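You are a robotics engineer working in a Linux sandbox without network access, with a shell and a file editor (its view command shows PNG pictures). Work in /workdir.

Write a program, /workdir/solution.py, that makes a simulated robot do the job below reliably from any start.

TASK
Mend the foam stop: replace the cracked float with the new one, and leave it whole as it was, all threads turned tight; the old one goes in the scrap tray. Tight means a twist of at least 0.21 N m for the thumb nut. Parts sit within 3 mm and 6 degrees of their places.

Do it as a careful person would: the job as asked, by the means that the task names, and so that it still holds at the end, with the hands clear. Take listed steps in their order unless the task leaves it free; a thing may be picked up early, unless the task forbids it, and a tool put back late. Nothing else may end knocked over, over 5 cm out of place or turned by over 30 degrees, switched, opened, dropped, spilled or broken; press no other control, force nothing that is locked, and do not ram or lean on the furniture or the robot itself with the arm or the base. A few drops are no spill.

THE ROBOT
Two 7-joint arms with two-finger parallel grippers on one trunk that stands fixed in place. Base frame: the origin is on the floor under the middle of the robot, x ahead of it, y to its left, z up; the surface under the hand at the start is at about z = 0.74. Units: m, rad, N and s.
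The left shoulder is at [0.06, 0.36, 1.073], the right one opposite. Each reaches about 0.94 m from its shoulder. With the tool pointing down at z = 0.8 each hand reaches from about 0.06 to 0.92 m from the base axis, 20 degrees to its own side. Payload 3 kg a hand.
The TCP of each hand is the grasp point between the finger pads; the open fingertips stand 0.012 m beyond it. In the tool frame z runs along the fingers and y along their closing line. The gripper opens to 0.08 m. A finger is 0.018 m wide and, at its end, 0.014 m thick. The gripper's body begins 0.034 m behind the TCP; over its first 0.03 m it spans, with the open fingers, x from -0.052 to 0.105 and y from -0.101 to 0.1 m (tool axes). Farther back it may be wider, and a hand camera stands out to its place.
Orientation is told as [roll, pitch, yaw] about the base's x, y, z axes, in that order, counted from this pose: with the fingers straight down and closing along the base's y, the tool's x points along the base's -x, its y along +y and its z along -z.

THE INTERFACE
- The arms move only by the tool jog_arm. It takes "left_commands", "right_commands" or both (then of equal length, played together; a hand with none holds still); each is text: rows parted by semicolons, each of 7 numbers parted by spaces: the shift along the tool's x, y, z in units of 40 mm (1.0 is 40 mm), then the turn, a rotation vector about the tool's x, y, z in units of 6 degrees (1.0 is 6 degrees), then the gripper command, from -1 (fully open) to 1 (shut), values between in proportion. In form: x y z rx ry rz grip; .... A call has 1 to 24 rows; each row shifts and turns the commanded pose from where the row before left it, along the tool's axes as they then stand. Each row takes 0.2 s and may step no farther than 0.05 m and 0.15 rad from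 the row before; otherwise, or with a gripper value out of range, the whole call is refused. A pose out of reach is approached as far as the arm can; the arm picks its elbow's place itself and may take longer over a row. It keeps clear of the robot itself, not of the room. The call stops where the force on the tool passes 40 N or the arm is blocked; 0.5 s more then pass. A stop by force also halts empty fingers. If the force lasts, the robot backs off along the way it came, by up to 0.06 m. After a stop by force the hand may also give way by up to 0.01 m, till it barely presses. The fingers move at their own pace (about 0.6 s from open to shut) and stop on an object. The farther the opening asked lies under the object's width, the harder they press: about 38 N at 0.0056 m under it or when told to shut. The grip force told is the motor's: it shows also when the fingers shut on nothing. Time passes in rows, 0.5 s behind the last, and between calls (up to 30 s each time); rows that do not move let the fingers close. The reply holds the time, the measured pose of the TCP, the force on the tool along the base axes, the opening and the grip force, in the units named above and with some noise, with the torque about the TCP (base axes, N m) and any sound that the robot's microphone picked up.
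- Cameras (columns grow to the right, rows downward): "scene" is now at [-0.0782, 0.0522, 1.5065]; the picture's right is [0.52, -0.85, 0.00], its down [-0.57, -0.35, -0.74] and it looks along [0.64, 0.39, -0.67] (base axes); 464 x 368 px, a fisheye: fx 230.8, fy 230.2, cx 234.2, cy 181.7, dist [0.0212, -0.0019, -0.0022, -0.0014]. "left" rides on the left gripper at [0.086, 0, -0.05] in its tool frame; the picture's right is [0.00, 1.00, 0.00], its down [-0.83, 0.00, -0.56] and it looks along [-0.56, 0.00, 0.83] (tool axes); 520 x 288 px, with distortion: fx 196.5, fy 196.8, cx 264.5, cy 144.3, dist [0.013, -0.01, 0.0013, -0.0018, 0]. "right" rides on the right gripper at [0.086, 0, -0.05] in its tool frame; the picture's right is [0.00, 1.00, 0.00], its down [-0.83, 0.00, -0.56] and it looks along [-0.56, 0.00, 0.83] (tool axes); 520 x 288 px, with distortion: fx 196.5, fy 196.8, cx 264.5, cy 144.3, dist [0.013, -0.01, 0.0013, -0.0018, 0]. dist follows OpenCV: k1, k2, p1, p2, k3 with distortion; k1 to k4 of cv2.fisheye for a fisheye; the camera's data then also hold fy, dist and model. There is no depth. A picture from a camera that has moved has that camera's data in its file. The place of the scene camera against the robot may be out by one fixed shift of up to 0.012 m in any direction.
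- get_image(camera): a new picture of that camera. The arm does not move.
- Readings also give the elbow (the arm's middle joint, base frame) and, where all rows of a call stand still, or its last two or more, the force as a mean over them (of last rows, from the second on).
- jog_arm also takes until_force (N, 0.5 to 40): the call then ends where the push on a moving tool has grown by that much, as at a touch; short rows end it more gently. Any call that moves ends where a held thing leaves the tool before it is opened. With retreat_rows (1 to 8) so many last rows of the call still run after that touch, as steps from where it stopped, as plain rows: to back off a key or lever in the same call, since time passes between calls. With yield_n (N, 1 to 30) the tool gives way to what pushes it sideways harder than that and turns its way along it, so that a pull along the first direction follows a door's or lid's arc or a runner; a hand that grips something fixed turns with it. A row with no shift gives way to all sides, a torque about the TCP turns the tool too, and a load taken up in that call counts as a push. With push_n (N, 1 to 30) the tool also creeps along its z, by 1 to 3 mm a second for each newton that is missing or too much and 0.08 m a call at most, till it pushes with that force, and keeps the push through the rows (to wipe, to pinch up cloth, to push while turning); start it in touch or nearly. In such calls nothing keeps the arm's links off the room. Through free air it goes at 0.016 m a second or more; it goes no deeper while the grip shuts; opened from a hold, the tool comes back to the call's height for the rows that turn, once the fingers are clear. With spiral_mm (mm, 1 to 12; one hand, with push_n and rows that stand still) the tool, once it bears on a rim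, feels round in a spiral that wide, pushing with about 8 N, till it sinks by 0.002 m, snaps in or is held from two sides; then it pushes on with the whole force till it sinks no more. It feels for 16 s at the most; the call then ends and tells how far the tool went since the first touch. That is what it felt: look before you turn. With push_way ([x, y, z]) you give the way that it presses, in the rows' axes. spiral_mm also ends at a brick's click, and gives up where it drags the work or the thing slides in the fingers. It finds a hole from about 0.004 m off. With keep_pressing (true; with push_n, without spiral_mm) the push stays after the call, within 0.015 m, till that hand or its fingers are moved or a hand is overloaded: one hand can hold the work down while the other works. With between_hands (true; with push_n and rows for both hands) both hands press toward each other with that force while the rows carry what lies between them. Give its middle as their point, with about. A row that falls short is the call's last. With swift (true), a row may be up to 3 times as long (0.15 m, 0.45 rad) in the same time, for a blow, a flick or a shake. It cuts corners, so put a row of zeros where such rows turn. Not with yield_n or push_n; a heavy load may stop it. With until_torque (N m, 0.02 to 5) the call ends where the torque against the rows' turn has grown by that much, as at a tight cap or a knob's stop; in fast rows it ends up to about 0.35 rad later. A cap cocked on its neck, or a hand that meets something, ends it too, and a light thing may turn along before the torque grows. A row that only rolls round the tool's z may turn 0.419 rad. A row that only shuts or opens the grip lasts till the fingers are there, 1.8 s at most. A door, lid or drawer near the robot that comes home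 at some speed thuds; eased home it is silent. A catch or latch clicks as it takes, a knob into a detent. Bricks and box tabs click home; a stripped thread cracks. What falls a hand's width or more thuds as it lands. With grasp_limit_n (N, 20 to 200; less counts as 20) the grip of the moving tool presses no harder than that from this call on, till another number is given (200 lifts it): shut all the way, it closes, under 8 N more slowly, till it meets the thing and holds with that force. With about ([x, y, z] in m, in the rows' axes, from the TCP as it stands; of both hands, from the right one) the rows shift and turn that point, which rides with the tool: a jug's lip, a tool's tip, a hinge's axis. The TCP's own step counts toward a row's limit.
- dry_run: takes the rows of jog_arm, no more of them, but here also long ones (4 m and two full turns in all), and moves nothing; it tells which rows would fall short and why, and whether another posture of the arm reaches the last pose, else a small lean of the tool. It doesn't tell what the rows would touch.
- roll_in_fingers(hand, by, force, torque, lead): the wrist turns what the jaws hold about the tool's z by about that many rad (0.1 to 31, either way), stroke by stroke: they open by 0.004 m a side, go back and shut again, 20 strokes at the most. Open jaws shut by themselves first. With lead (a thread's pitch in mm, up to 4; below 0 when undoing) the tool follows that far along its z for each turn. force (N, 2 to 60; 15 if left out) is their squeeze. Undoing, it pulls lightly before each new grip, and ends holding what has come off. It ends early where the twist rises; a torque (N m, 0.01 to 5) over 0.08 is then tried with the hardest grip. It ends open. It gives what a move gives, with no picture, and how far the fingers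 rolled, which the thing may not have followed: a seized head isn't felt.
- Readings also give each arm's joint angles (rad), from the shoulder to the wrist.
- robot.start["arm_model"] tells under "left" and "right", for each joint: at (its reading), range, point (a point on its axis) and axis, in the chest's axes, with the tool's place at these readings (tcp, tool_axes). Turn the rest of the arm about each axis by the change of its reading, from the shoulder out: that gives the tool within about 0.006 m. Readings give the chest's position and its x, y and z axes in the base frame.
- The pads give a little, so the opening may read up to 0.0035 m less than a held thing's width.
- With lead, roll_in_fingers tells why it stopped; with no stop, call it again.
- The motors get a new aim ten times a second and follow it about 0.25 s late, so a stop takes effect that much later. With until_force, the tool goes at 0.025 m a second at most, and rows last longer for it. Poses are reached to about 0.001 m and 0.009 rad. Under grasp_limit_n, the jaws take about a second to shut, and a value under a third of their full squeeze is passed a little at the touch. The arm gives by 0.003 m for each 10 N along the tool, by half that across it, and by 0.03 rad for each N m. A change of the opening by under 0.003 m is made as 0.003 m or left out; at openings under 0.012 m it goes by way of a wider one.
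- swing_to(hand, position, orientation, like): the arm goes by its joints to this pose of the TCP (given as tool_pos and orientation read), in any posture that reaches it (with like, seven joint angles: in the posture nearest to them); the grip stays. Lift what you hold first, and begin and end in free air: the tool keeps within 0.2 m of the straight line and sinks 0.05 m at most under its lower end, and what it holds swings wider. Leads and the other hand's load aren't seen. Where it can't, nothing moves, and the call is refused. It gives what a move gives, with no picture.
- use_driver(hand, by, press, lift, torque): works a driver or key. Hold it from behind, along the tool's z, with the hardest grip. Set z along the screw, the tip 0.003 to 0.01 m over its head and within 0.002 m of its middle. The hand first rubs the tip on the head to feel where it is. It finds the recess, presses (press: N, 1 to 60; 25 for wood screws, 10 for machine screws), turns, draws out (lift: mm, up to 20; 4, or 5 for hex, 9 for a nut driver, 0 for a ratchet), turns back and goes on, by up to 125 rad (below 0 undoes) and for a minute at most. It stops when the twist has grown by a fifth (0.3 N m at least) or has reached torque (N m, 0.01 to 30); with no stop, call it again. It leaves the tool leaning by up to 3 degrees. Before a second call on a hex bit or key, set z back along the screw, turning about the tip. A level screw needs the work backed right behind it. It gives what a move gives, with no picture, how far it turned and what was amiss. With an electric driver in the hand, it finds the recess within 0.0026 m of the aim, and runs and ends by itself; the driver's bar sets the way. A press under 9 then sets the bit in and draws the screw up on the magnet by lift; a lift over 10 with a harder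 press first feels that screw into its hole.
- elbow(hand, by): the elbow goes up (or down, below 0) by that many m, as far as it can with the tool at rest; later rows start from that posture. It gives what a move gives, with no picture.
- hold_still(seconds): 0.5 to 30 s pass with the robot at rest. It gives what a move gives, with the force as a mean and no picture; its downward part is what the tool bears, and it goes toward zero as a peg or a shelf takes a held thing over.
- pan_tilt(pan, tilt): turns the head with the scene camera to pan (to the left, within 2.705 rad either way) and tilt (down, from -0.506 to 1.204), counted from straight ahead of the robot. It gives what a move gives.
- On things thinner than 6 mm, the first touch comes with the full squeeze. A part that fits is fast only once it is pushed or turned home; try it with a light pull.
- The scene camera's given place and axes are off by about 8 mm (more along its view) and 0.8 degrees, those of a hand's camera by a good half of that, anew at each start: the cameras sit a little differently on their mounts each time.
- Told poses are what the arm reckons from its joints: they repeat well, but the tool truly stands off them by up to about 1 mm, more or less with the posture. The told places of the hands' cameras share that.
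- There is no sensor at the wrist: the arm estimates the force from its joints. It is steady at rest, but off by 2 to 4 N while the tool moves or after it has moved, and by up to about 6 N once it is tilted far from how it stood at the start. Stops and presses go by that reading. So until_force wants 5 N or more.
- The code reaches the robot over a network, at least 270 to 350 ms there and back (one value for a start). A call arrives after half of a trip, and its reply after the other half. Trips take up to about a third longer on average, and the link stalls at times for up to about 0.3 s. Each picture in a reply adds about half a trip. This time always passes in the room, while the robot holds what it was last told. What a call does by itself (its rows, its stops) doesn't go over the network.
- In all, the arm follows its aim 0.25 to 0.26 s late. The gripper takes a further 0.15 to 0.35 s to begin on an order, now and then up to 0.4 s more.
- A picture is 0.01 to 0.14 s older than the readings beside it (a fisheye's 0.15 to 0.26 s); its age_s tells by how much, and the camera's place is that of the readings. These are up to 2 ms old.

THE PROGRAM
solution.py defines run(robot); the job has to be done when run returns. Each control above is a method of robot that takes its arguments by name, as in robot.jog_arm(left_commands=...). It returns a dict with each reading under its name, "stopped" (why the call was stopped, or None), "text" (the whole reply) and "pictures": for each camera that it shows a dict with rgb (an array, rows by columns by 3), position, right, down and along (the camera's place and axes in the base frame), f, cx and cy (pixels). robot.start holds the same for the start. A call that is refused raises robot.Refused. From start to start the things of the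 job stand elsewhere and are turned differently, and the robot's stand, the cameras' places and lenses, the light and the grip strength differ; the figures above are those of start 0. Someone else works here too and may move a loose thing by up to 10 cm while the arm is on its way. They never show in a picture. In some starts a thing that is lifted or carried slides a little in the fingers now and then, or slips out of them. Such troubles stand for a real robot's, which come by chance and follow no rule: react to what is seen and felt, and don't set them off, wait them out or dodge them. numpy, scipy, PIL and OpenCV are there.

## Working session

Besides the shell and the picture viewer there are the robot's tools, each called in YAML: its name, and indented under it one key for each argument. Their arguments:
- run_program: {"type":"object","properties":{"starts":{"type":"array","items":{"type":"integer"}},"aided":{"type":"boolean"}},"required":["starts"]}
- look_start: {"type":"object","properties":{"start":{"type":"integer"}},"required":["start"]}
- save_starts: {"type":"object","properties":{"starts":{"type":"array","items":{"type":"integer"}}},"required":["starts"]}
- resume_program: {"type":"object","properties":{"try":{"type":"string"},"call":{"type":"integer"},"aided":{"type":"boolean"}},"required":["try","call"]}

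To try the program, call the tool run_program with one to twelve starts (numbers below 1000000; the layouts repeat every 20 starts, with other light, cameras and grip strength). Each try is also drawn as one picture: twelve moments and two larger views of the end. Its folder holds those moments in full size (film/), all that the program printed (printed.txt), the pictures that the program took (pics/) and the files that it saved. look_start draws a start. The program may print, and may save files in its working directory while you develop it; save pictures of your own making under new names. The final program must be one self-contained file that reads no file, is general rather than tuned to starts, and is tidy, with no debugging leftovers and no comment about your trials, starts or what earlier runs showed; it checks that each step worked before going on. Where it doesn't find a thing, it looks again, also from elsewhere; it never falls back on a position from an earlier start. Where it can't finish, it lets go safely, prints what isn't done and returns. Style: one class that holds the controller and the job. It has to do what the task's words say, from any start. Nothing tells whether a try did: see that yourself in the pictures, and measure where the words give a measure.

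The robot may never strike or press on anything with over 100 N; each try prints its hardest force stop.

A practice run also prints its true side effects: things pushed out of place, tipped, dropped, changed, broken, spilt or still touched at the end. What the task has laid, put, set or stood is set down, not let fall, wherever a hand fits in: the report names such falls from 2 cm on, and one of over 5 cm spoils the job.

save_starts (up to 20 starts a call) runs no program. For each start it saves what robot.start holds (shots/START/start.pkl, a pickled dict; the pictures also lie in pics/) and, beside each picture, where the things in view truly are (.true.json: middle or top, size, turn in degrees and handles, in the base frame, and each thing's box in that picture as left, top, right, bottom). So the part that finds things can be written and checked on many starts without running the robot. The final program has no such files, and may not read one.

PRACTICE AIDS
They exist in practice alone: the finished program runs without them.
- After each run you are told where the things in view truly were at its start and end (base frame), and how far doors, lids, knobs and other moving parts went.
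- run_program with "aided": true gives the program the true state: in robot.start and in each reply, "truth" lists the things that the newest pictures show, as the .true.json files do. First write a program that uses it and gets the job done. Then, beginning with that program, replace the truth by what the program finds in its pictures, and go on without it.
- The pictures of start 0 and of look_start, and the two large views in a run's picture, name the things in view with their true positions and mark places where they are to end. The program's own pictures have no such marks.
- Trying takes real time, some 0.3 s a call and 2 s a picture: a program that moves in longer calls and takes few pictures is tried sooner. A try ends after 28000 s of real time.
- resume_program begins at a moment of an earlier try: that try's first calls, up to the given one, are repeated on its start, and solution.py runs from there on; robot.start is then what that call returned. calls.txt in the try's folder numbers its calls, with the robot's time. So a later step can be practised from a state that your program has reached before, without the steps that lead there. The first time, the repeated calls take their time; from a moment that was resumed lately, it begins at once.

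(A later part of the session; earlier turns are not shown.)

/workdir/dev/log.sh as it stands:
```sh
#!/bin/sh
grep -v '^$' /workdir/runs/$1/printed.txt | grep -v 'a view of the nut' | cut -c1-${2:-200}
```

View /workdir/pics/a.png

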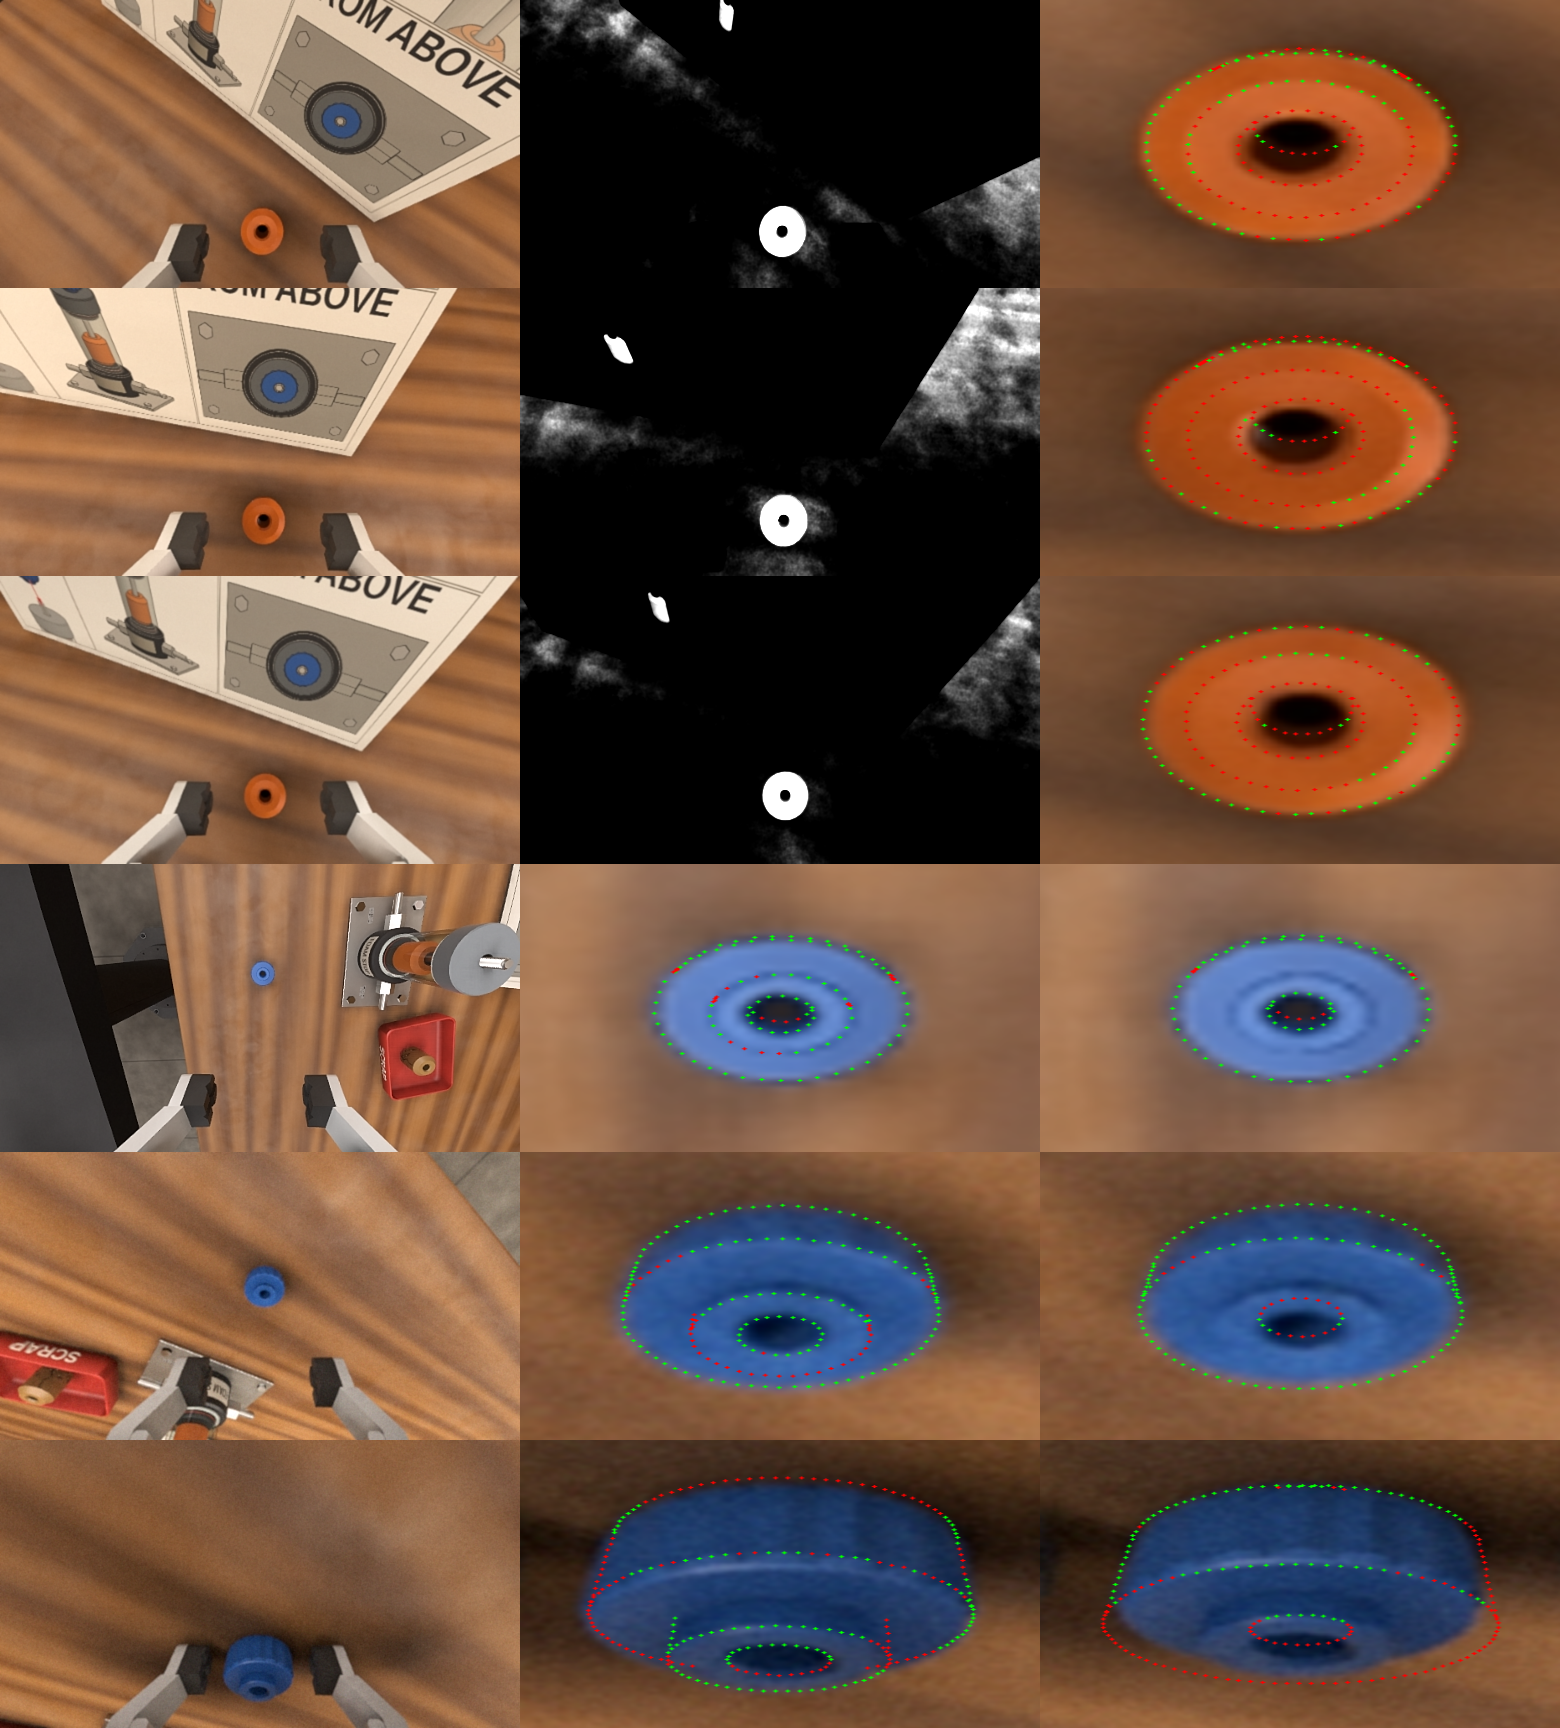

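```bash
cd /workdir && dev/log.sh 020_start67 190 | sed -n '/FAULT lay tube/,$p' | head -95
```

```text
FAULT lay tube at [ 0.4993 -0.093   0.7826  0.0021 -0.4495  1.6326]
Trying again: the sight tube has slipped out of the fingers.
[365 t=843] recover 
[368 t=849] search sight tube
[369 t=849]   choose a place to look from: right [ 0.4978 -0.0252  0.9594  0.      0.3     1.593 ] cost [0.01] of 42
[373 t=853]   choose a place to look from: right [ 0.5403 -0.0827  0.9594  0.      0.3     1.7139] cost [0.15] of 42
[375 t=856] pick tube True
[378 t=862]   choose the sight tube: left [ 0.4951 -0.0612  0.7651  0.      0.87   -1.5109] cost [1.88] of 78
[381 t=868]   confirm left tube: sc 0 [ 0.4957 -0.0621  0.7656] ax [-0.0526  0.9986  0.0051] sure True err(mm) [ 0.7 -0.1 -0.4] tilt 90 yaw -176.0
[384 t=876]   choose the sight tube: right [ 0.4957 -0.0621  0.7656  0.      0.87    1.6234] cost [1.35] of 80
[387 t=883]   confirm right tube: sc 0 [ 0.4959 -0.0617  0.7653] ax [-0.0682  0.9977  0.0003] sure True err(mm) [ 0.9  0.3 -0.7] tilt 90 yaw -176.0
[389 t=890]   lower right: by 0.0849 touched True z 0.7805 F [1.5, -0.6, -0.7]
[390 t=891]   lower right: by 0.0152 touched True z 0.7801 F [2.2, -0.3, 0.0]
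Trying again: something is in the way to the sight tube.
[390 t=891] recover 
[391 t=894] pick tube True
[394 t=899]   choose the sight tube: left [ 0.4959 -0.0617  0.7653  0.     -0.45   -1.5025] cost [3.98] of 78
[397 t=907]   confirm left tube: sc 0.3 [ 0.4973 -0.0612  0.7658] ax [-0.058   0.9983  0.0025] sure True err(mm) [ 0.3 -1.2  0.8] tilt 90 yaw -176.0
[399 t=913]   lower left: by 0.0849 touched False z 0.7660 F [1.2, 0.5, 0.2]
[400 t=913]   confirm left tube: sc 0 [ 0.497  -0.0609  0.7649] ax [ 0.058  -0.9983  0.0043] sure True err(mm) [-0.  -0.9 -0.1] tilt 90 yaw -176.0
[403 t=920]   inspect : tube sc 0.45 0.47 c [1.0051 0.     1.1678] ax [-0.9006 -0.      0.4346] err(mm) [-0.6 -0.7 -0.2] tilt 90 yaw -175.0
[403 t=920] put_on_rod 
[403 t=920] put_aside 
[404 t=920]   choose a free place for the sight tube: left [ 0.4351 -0.0494  0.7666  0.     -0.453  -1.3523] cost [1.04] of 295
[407 t=924]   inspect : tube sc 0.56 0.56 c [0.7891 0.     0.668 ] ax [-0.9006 -0.      0.4346] err(mm) [-0.2 -1.3 -0.5] tilt 90 yaw -167.0
[408 t=929]   lower left: by 0.0483 touched True z 0.7658 F [1.0, 1.0, 0.8]
[409 t=929]   inspect : tube sc 0.59 0.57 c [ 0.6992 -0.      0.45  ] ax [-0.9006 -0.      0.4346] err(mm) [ 0.  -1.   0.1] tilt 90 yaw -167.0
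[409 t=929] release 
[412 t=934]   confirm left tube: sc 0.6 [ 0.4353 -0.0497  0.7659] ax [-0.2133  0.977   0.0028] sure True err(mm) [ 0.3 -0.7  0.9] tilt 90 yaw -167.0
[412 t=934] pick tube True
[413 t=934]   choose the sight tube: left [ 0.4353 -0.0497  0.7659  0.     -0.45   -1.3559] cost [0.35] of 78
[414 t=934]   confirm left tube: sc 0.6 [ 0.4352 -0.0496  0.766 ] ax [-0.2126  0.9771  0.0027] sure True err(mm) [ 0.2 -0.6  1. ] tilt 90 yaw -167.0
[416 t=943]   lower left: by 0.0847 touched False z 0.7659 F [1.2, 0.7, 0.9]
[417 t=943]   confirm left tube: sc 0 [ 0.435  -0.0495  0.765 ] ax [ 0.214  -0.9768  0.0032] sure True err(mm) [ 0.  -0.5  0. ] tilt 90 yaw -167.0
[420 t=949]   inspect : tube sc 0.36 0.5 c [-0.9775  0.      0.9951] ax [-0.901   0.      0.4339] err(mm) [-0.9 -0.7  0.1] tilt 90 yaw -167.0
[420 t=949] put_on_rod 
[420 t=949] put_aside 
[421 t=949]   choose a free place for the sight tube: left [ 0.4347 -0.0477  0.7656  0.     -0.4515 -1.3523] cost [1.03] of 292
[423 t=952]   inspect : tube sc 0.56 0.56 c [-0.8924 -0.      1.1561] ax [-0.901   0.      0.4339] err(mm) [-0.4 -0.6  0.2] tilt 90 yaw -168.0
[424 t=957]   lower left: by 0.0482 touched True z 0.7656 F [-0.4, 1.0, 0.2]
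[425 t=957]   inspect : tube sc 0.59 0.58 c [-0.8724  0.      1.1524] ax [-0.901   0.      0.4339] err(mm) [-0.4 -0.8 -0.1] tilt 90 yaw -167.0
[425 t=957] release 
[428 t=962]   confirm left tube: sc 0 [ 0.4363 -0.0491  0.7659] ax [-0.2211  0.9753  0.0019] sure True err(mm) [ 0.3 -1.1  0.9] tilt 90 yaw -167.0
[428 t=962] pick tube True
[431 t=968]   choose the sight tube: right [ 0.4363 -0.0491  0.7659  0.      0.87    1.7937] cost [0.35] of 78
[434 t=974]   confirm right tube: sc 0 [ 0.436  -0.0482  0.7651] ax [-0.2228  0.9749  0.0019] sure True err(mm) [ 0.  -0.2  0.1] tilt 90 yaw -167.0
[436 t=980]   lower right: by 0.0855 touched True z 0.7799 F [1.5, -0.8, 2.1]
[437 t=982]   lower right: by 0.0148 touched True z 0.7799 F [1.2, -1.0, 1.7]
Trying again: something is in the way to the sight tube.
[437 t=982] recover 
[438 t=984] pick tube True
[441 t=990]   choose the sight tube: left [ 0.436  -0.0482  0.7651  0.     -0.45   -1.3461] cost [1.43] of 78
[444 t=996]   confirm left tube: sc 0 [ 0.4361 -0.0471  0.7658] ax [-0.2219  0.9751  0.0017] sure True err(mm) [ 0.1 -1.1  0.8] tilt 90 yaw -167.0
[446 t=1003]   lower left: by 0.0841 touched True z 0.7656 F [0.9, 0.6, 1.3]
[447 t=1003]   confirm left tube: sc 0 [ 0.4356 -0.0469  0.765 ] ax [ 0.2224 -0.9749  0.0029] sure True err(mm) [-0.4 -0.9 -0. ] tilt 90 yaw -167.0
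[450 t=1009]   inspect : tube sc 0.36 0.51 c [0.5112 0.     0.1341] ax [-0.9017 -0.      0.4323] err(mm) [-0.9 -0.4  0.1] tilt 90 yaw -166.0
[450 t=1009] put_on_rod 
[450 t=1009] put_aside 
[451 t=1009]   choose a free place for the sight tube: left [ 0.561  -0.0704  0.7655  0.     -0.4495 -1.4947] cost [1.25] of 294
[454 t=1014]   inspect : tube sc 0.44 0.5 c [ 0.4485 -0.      0.1769] ax [-0.9017 -0.      0.4323] err(mm) [ 0.2 -1.  -0.3] tilt 90 yaw -175.0
[455 t=1019]   lower left: by 0.0476 touched True z 0.7652 F [1.4, 1.4, 0.4]
[456 t=1019]   inspect : tube sc 0.48 0.49 c [0.5013 0.     0.3136] ax [-0.9017 -0.      0.4323] err(mm) [-0.2 -0.9 -0.3] tilt 90 yaw -176.0
[456 t=1019] release 
[459 t=1024]   confirm left tube: sc 0.27 [ 0.561  -0.0702  0.7655] ax [-0.0725  0.9974  0.0006] sure True err(mm) [ 0.  -1.2  0.5] tilt 90 yaw -176.0
[459 t=1024] pick tube True
[460 t=1024]   choose the sight tube: left [ 0.561  -0.0702  0.7655  0.     -0.45   -1.4982] cost [0.34] of 72
[461 t=1024]   confirm left tube: sc 0.27 [ 0.561  -0.07    0.7658] ax [-0.0723  0.9974  0.0012] sure True err(mm) [ 0.  -1.   0.8] tilt 90 yaw -176.0
[463 t=1032]   lower left: by 0.0844 touched False z 0.7657 F [0.5, 0.9, 0.4]
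[464 t=1032]   confirm left tube: sc 0 [ 0.5609 -0.0697  0.7649] ax [ 0.0744 -0.9972  0.0028] sure True err(mm) [-0.1 -0.7 -0.1] tilt 90 yaw -176.0
[467 t=1039]   inspect : tube sc 0.41 0.45 c [-0.2584  0.      0.5631] ax [-0.9021  0.      0.4315] err(mm) [-0.8 -0.3  0.1] tilt 90 yaw -176.0
[467 t=1039] put_on_rod 
[467 t=1039] put_aside 
[468 t=1039]   choose a free place for the sight tube: left [ 0.561  -0.0695  0.7655  0.     -0.4492 -1.4947] cost [1.24] of 293
[470 t=1042]   inspect : tube sc 0.46 0.5 c [-0.2296  0.      0.7783] ax [-0.9021  0.      0.4315] err(mm) [-0.4 -0.3 -0. ] tilt 90 yaw -176.0
[471 t=1046]   lower left: by 0.0478 touched True z 0.7654 F [1.0, 0.4, -0.5]
[472 t=1046]   inspect : tube sc 0.44 0.48 c [-0.2845 -0.      0.797 ] ax [-0.9021  0.      0.4315] err(mm) [-0.9 -0.3 -0.2] tilt 90 yaw -176.0
[472 t=1046] release 
[475 t=1051]   confirm left tube: sc 0 [ 0.5615 -0.07    0.7656] ax [-0.0714  0.9974  0.0007] sure True err(mm) [-0.5 -1.   0.6] tilt 90 yaw -176.0
[475 t=1051] pick tube True
[476 t=1051]   choose the sight tube: left [ 0.5615 -0.07    0.7656  0.     -0.45   -1.4994] cost [0.35] of 72
[477 t=1051]   confirm left tube: sc 0.26 [ 0.5616 -0.0699  0.7656] ax [-0.0719  0.9974  0.0006] sure True err(mm) [-0.4 -0.9  0.6] tilt 90 yaw -176.0
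[479 t=1060]   lower left: by 0.0848 touched False z 0.7657 F [0.8, 0.4, 0.9]
[480 t=1060]   confirm left tube: sc 0 [ 0.5612 -0.0695  0.7649] ax [ 0.0746 -0.9972  0.0032] sure True err(mm) [-0.8 -0.5 -0.1] tilt 90 yaw -176.0
[483 t=1066]   inspect : tube sc 0.38 0.45 c [0.6399 0.     0.4306] ax [-0.9018 -0.      0.4321] err(mm) [-0.8  0.2 -0.4] tilt 90 yaw -176.0
[483 t=1066] put_on_rod 
[483 t=1066] put_aside 
[484 t=1066]   choose a free place for the sight tube: left [ 0.561  -0.0704  0.7658  0.     -0.4494 -1.4947] cost [1.24] of 294
[486 t=1069]   inspect : tube sc 0.47 0.51 c [0.6721 0.     0.6532] ax [-0.9018 -0.      0.4321] err(mm) [-1.1 -0.8  0. ] tilt 90 yaw -176.0
[487 t=1074]   lower left: by 0.0479 touched True z 0.7657 F [1.0, 1.1, 0.3]
[488 t=1074]   inspect : tube sc 0.49 0.49 c [0.7597 0.     0.8118] ax [-0.9018 -0.      0.4321] err(mm) [-1.  -0.3 -0.4] tilt 90 yaw -176.0
[488 t=1074] release 
[491 t=1078]   confirm left tube: sc 0.27 [ 0.5617 -0.0706  0.7656] ax [-0.0728  0.9973  0.0008] sure True err(mm) [-0.3 -0.6  0.6] tilt 90 yaw -176.0
[491 t=1078] pick tube True
[492 t=1078]   choose the sight tube: left [ 0.5617 -0.0706  0.7656  0.     -0.45   -1.498 ] cost [0.34] of 72
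[493 t=1078]   confirm left tube: sc 0.29 [ 0.5617 -0.0704  0.7658] ax [-0.0721  0.9974  0.0018] sure True err(mm) [-0.3 -0.4  0.8] tilt 90 yaw -176.0
```

```bash
cd /workdir && dev/log.sh 020_start71 190 | sed -n '/FAULT lay nut/,$p' | head -70; dev/log.sh 020_start71 220 | grep -B4 -A3 "does not reach"
```

```text
FAULT lay nut at [0.4109 0.0395 0.7973 0.0042 1.352  2.1537]
Trying again: the thumb nut has slipped out of the fingers.
[537 t=1173] recover 
[540 t=1179] search thumb nut
[541 t=1179]   choose a place to look from: right [0.3735 0.096  0.9592 0.     0.3    2.1586] cost [0.0] of 42
[544 t=1184] pick nut True
[545 t=1184]   choose the thumb nut: right [0.3931 0.0705 0.7544 0.     0.     2.2213] cost [0.12] of 160
[548 t=1188]   confirm right nut: sc 0.7 [0.3923 0.0709 0.7495] ax [-0.0003  0.0015 -1.    ] sure True err(mm) [-21.7  34.9 -45.5] tilt 78 yaw 25.0
[549 t=1188]   choose the thumb nut: right [0.3923 0.0709 0.7585 0.     0.87   2.2229] cost [1.12] of 160
[552 t=1193]   confirm right nut: sc 0.8 [0.3928 0.0704 0.7496] ax [-0.0003  0.0021 -1.    ] sure True err(mm) [-21.2  34.4 -45.4] tilt 78 yaw 25.0
[554 t=1200]   lower right: by 0.0846 touched False z 0.7586 F [1.9, 1.0, 4.0]
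[555 t=1200]   confirm right nut: sc 0.75 [0.3926 0.0703 0.7497] ax [-0.0006  0.0018 -1.    ] sure True err(mm) [-21.4  34.3 -45.3] tilt 78 yaw 25.0
[558 t=1205]   inspect : nut sc 0.63 0.64 c [-6.3135 -0.      5.3747] ax [-0.7674  0.      0.6412] err(mm) [-0.5  0.1 -0.1] tilt 180 yaw 72.0
[558 t=1205] put_on_rod 
[558 t=1205] put_aside 
[559 t=1205]   choose a free place for the thumb nut: right [ 0.461  -0.0553  0.7599  0.     -0.45    2.2365] cost [0.78] of 286
[562 t=1212]   inspect : nut sc 0.63 0.67 c [-5.7136 -0.      6.6162] ax [-0.7674  0.      0.6412] err(mm) [ 0.6  0.1 -0.6] tilt 104 yaw 47.0
[563 t=1216]   lower right: by 0.0466 touched True z 0.7607 F [-1.2, -1.0, 0.1]
[564 t=1216]   inspect : nut sc 0.6 0.65 c [-5.6491 -0.      6.7565] ax [-0.7674  0.      0.6412] err(mm) [ 0.3 -0.4 -0.9] tilt 104 yaw 47.0
[564 t=1216] release 
[567 t=1220]   confirm right nut: sc 0.8 [ 0.4516 -0.0474  0.7561] ax [ 0.6469 -0.7626 -0.0022] sure True err(mm) [-3.4  4.6  0.1] tilt 92 yaw 41.0
[567 t=1220] pick nut True
[568 t=1220]   choose the thumb nut: right [ 0.4516 -0.0474  0.7586  0.     -0.45    2.2743] cost [0.12] of 151
[570 t=1224]   confirm right nut: sc 0.74 [ 0.4514 -0.0472  0.7562] ax [ 0.6483 -0.7614  0.0012] sure True err(mm) [-3.6  4.8  0.2] tilt 92 yaw 41.0
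[572 t=1230]   lower right: by 0.0866 touched False z 0.7589 F [0.4, -0.5, -1.5]
[573 t=1230]   confirm right nut: sc 0.7 [ 0.4505 -0.0468  0.7556] ax [ 0.6428 -0.7658 -0.0189] sure True err(mm) [-4.5  5.2 -0.4] tilt 92 yaw 41.0
[576 t=1236]   inspect : nut sc 0.57 0.59 c [ 0.7439 -0.      4.9674] ax [ 0.9089  0.     -0.417 ] err(mm) [-4.   5.2 -1.3] tilt 90 yaw 39.0
[576 t=1236] put_on_rod 
[576 t=1236] put_aside 
[577 t=1236]   choose a free place for the thumb nut: right [0.4116 0.0595 0.7561 0.     0.87   2.1747] cost [0.7] of 251
[580 t=1243]   inspect : nut sc 0.29 0.56 c [ 0.5282 -0.      2.8997] ax [ 0.9089  0.     -0.417 ] err(mm) [-0.9  1.6 -5.5] tilt 166 yaw 78.0
[581 t=1248]   lower right: by 0.0501 touched True z 0.7549 F [1.6, -0.4, 2.0]
[582 t=1248]   inspect : nut sc 0.55 0.54 c [ 0.5832 -0.      2.8665] ax [ 0.9089  0.     -0.417 ] err(mm) [-0.7  1.5 -5.5] tilt 166 yaw 78.0
[582 t=1248] release 
[585 t=1252]   confirm right nut: sc 0.57 [0.4166 0.0552 0.7534] ax [0. 0. 1.] sure True err(mm) [0.6 0.2 3.4] tilt 180 yaw 77.0
[585 t=1252] pick nut True
[586 t=1252]   choose the thumb nut: right [0.4166 0.0552 0.7584 0.     0.     2.432 ] cost [1.14] of 154
[589 t=1257]   confirm right nut: sc 0.73 [0.4163 0.0558 0.7494] ax [-0.0002  0.0005 -1.    ] sure True err(mm) [ 0.3  0.8 -0.6] tilt 180 yaw 77.0
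[590 t=1257]   choose the thumb nut: right [0.4163 0.0558 0.7584 0.     0.87   2.4331] cost [1.12] of 153
[592 t=1261]   confirm right nut: sc 0.77 [0.417  0.0557 0.7495] ax [-0.0003  0.001  -1.    ] sure True err(mm) [ 1.   0.7 -0.5] tilt 180 yaw 77.0
[594 t=1267]   lower right: by 0.0851 touched False z 0.7583 F [3.6, 1.4, 2.9]
[595 t=1267]   confirm right nut: sc 0.75 [0.4169 0.0557 0.7491] ax [-0.0008  0.0002 -1.    ] sure True err(mm) [ 0.9  0.7 -0.9] tilt 180 yaw 77.0
[598 t=1273]   inspect : nut sc 0.58 0.63 c [-5.7268 -0.      4.2299] ax [-0.7609  0.      0.6488] err(mm) [ 0.9 -0.   0.9] tilt 180 yaw 77.0
[598 t=1273] put_on_rod 
[598 t=1273] put_aside 
[599 t=1273]   choose a free place for the thumb nut: right [0.4144 0.0557 0.7566 0.     0.8692 2.4365] cost [0.69] of 250
[602 t=1276]   inspect : nut sc 0.65 0.69 c [-5.7456 -0.      4.2046] ax [-0.7609  0.      0.6488] err(mm) [0.  0.1 0.1] tilt 180 yaw 77.0
[603 t=1281]   lower right: by 0.0475 touched True z 0.7576 F [2.0, 1.1, 2.8]
[604 t=1281]   inspect : nut sc 0.66 0.7 c [-6.2582 -0.      4.6217] ax [-0.7609  0.      0.6488] err(mm) [-0.2 -0.5 -0.2] tilt 180 yaw 77.0
[604 t=1281] release 
[607 t=1285]   confirm right nut: sc 0.78 [0.4147 0.0571 0.7492] ax [0. 0. 1.] sure True err(mm) [ 0.7  0.1 -0.8] tilt 180 yaw 77.0
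[607 t=1285] pick nut True
[608 t=1285]   choose the thumb nut: right [0.4147 0.0571 0.7544 0.     0.     2.4369] cost [0.12] of 154
[611 t=1290]   confirm right nut: sc 0.51 [0.4153 0.0557 0.749 ] ax [0. 0. 1.] sure True err(mm) [ 1.3 -1.3 -1. ] tilt 180 yaw 77.0
[613 t=1296]   lower right: by 0.0850 touched False z 0.7544 F [-0.5, 0.6, 2.5]
[614 t=1296]   confirm right nut: sc 0.52 [0.4136 0.0574 0.7498] ax [ 0.0003 -0.0009 -1.    ] sure True err(mm) [-0.4  0.4 -0.2] tilt 180 yaw 77.0
[618 t=1302]   inspect : nut sc 0.46 0.52 c [-0.7285 -0.      5.6111] ax [0.0039 0.     1.    ] err(mm) [-0.8  0.6 -0.6] tilt 180 yaw 77.0
[618 t=1302] put_on_rod 
[618 t=1302] put_aside 
[619 t=1302]   choose a free place for the thumb nut: right [ 0.4146  0.0555  0.7551  0.     -0.0022  2.4365] cost [0.69] of 315
[621 t=1305]   inspect : nut sc 0.45 0.48 c [-0.7247 -0.      6.177 ] ax [0.0039 0.     1.    ] err(mm) [-1.1  0.9 -1.6] tilt 180 yaw 78.0
[622 t=1310]   lower right: by 0.0470 touched True z 0.7546 F [0.8, -1.9, 2.0]
[623 t=1310]   inspect : nut sc 0.44 0.49 c [-0.7269 -0.      6.1653] ax [0.0039 0.     1.    ] err(mm) [-0.9  0.6 -1.6] tilt 180 yaw 78.0
[623 t=1310] release 
[626 t=1314]   confirm right nut: sc 0.71 [0.4146 0.0558 0.7495] ax [-0.0006  0.001  -1.    ] sure True err(mm) [-0.4  0.8 -0.5] tilt 180 yaw 78.0
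[626 t=1314] pick nut True
[627 t=1314]   choose the thumb nut: right [0.4146 0.0558 0.7584 0.     0.87   2.4354] cost [1.12] of 153
[630 t=1320]   confirm right nut: sc 0.78 [0.4156 0.0554 0.7495] ax [-0.0007  0.0015 -1.    ] sure True err(mm) [ 0.6  0.4 -0.5] tilt 180 yaw 78.0
[632 t=1327]   lower right: by 0.0845 touched False z 0.7586 F [2.5, 0.5, 2.4]
[633 t=1327]   confirm right nut: sc 0.7 [0.4154 0.0555 0.7493] ax [-0.0008  0.0009 -1.    ] sure True err(mm) [ 0.4  0.5 -0.7] tilt 180 yaw 78.0
[242 t=618] pick new True
   dry right hand would fall short: row 6 (row 6: the arm is stretched; short by 0.022 m and 0.0 rad; no clear posture reaches the last pose from here; it does with the tool turned by [0.419, 0.105, -0.279] 
[244 t=618]   choose the new float: right [0.4338 0.1371 0.7584 0.     0.87   1.4432] cost [6.32] of 132
[247 t=623]   confirm right new: sc 0.85 [0.4342 0.1366 0.756 ] ax [-0.3191 -0.9477  0.0096] sure True err(mm) [ 1.2  0.6 -1. ] tilt 90 yaw 162.0
Trying again: the right hand does not reach its aim.
[250 t=631] recover 
[250 t=631] search new float
[251 t=631]   choose a place to look from: right [0.3799 0.1775 0.9592 0.     0.3    2.4958] cost [0.12] of 42
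Trying again: the right hand does not reach its aim.
[254 t=635] recover 
[254 t=635] search new float
[255 t=635]   choose a place to look from: right [0.3669 0.1271 0.9592 0.     0.3    3.2812] cost [0.21] of 42
```

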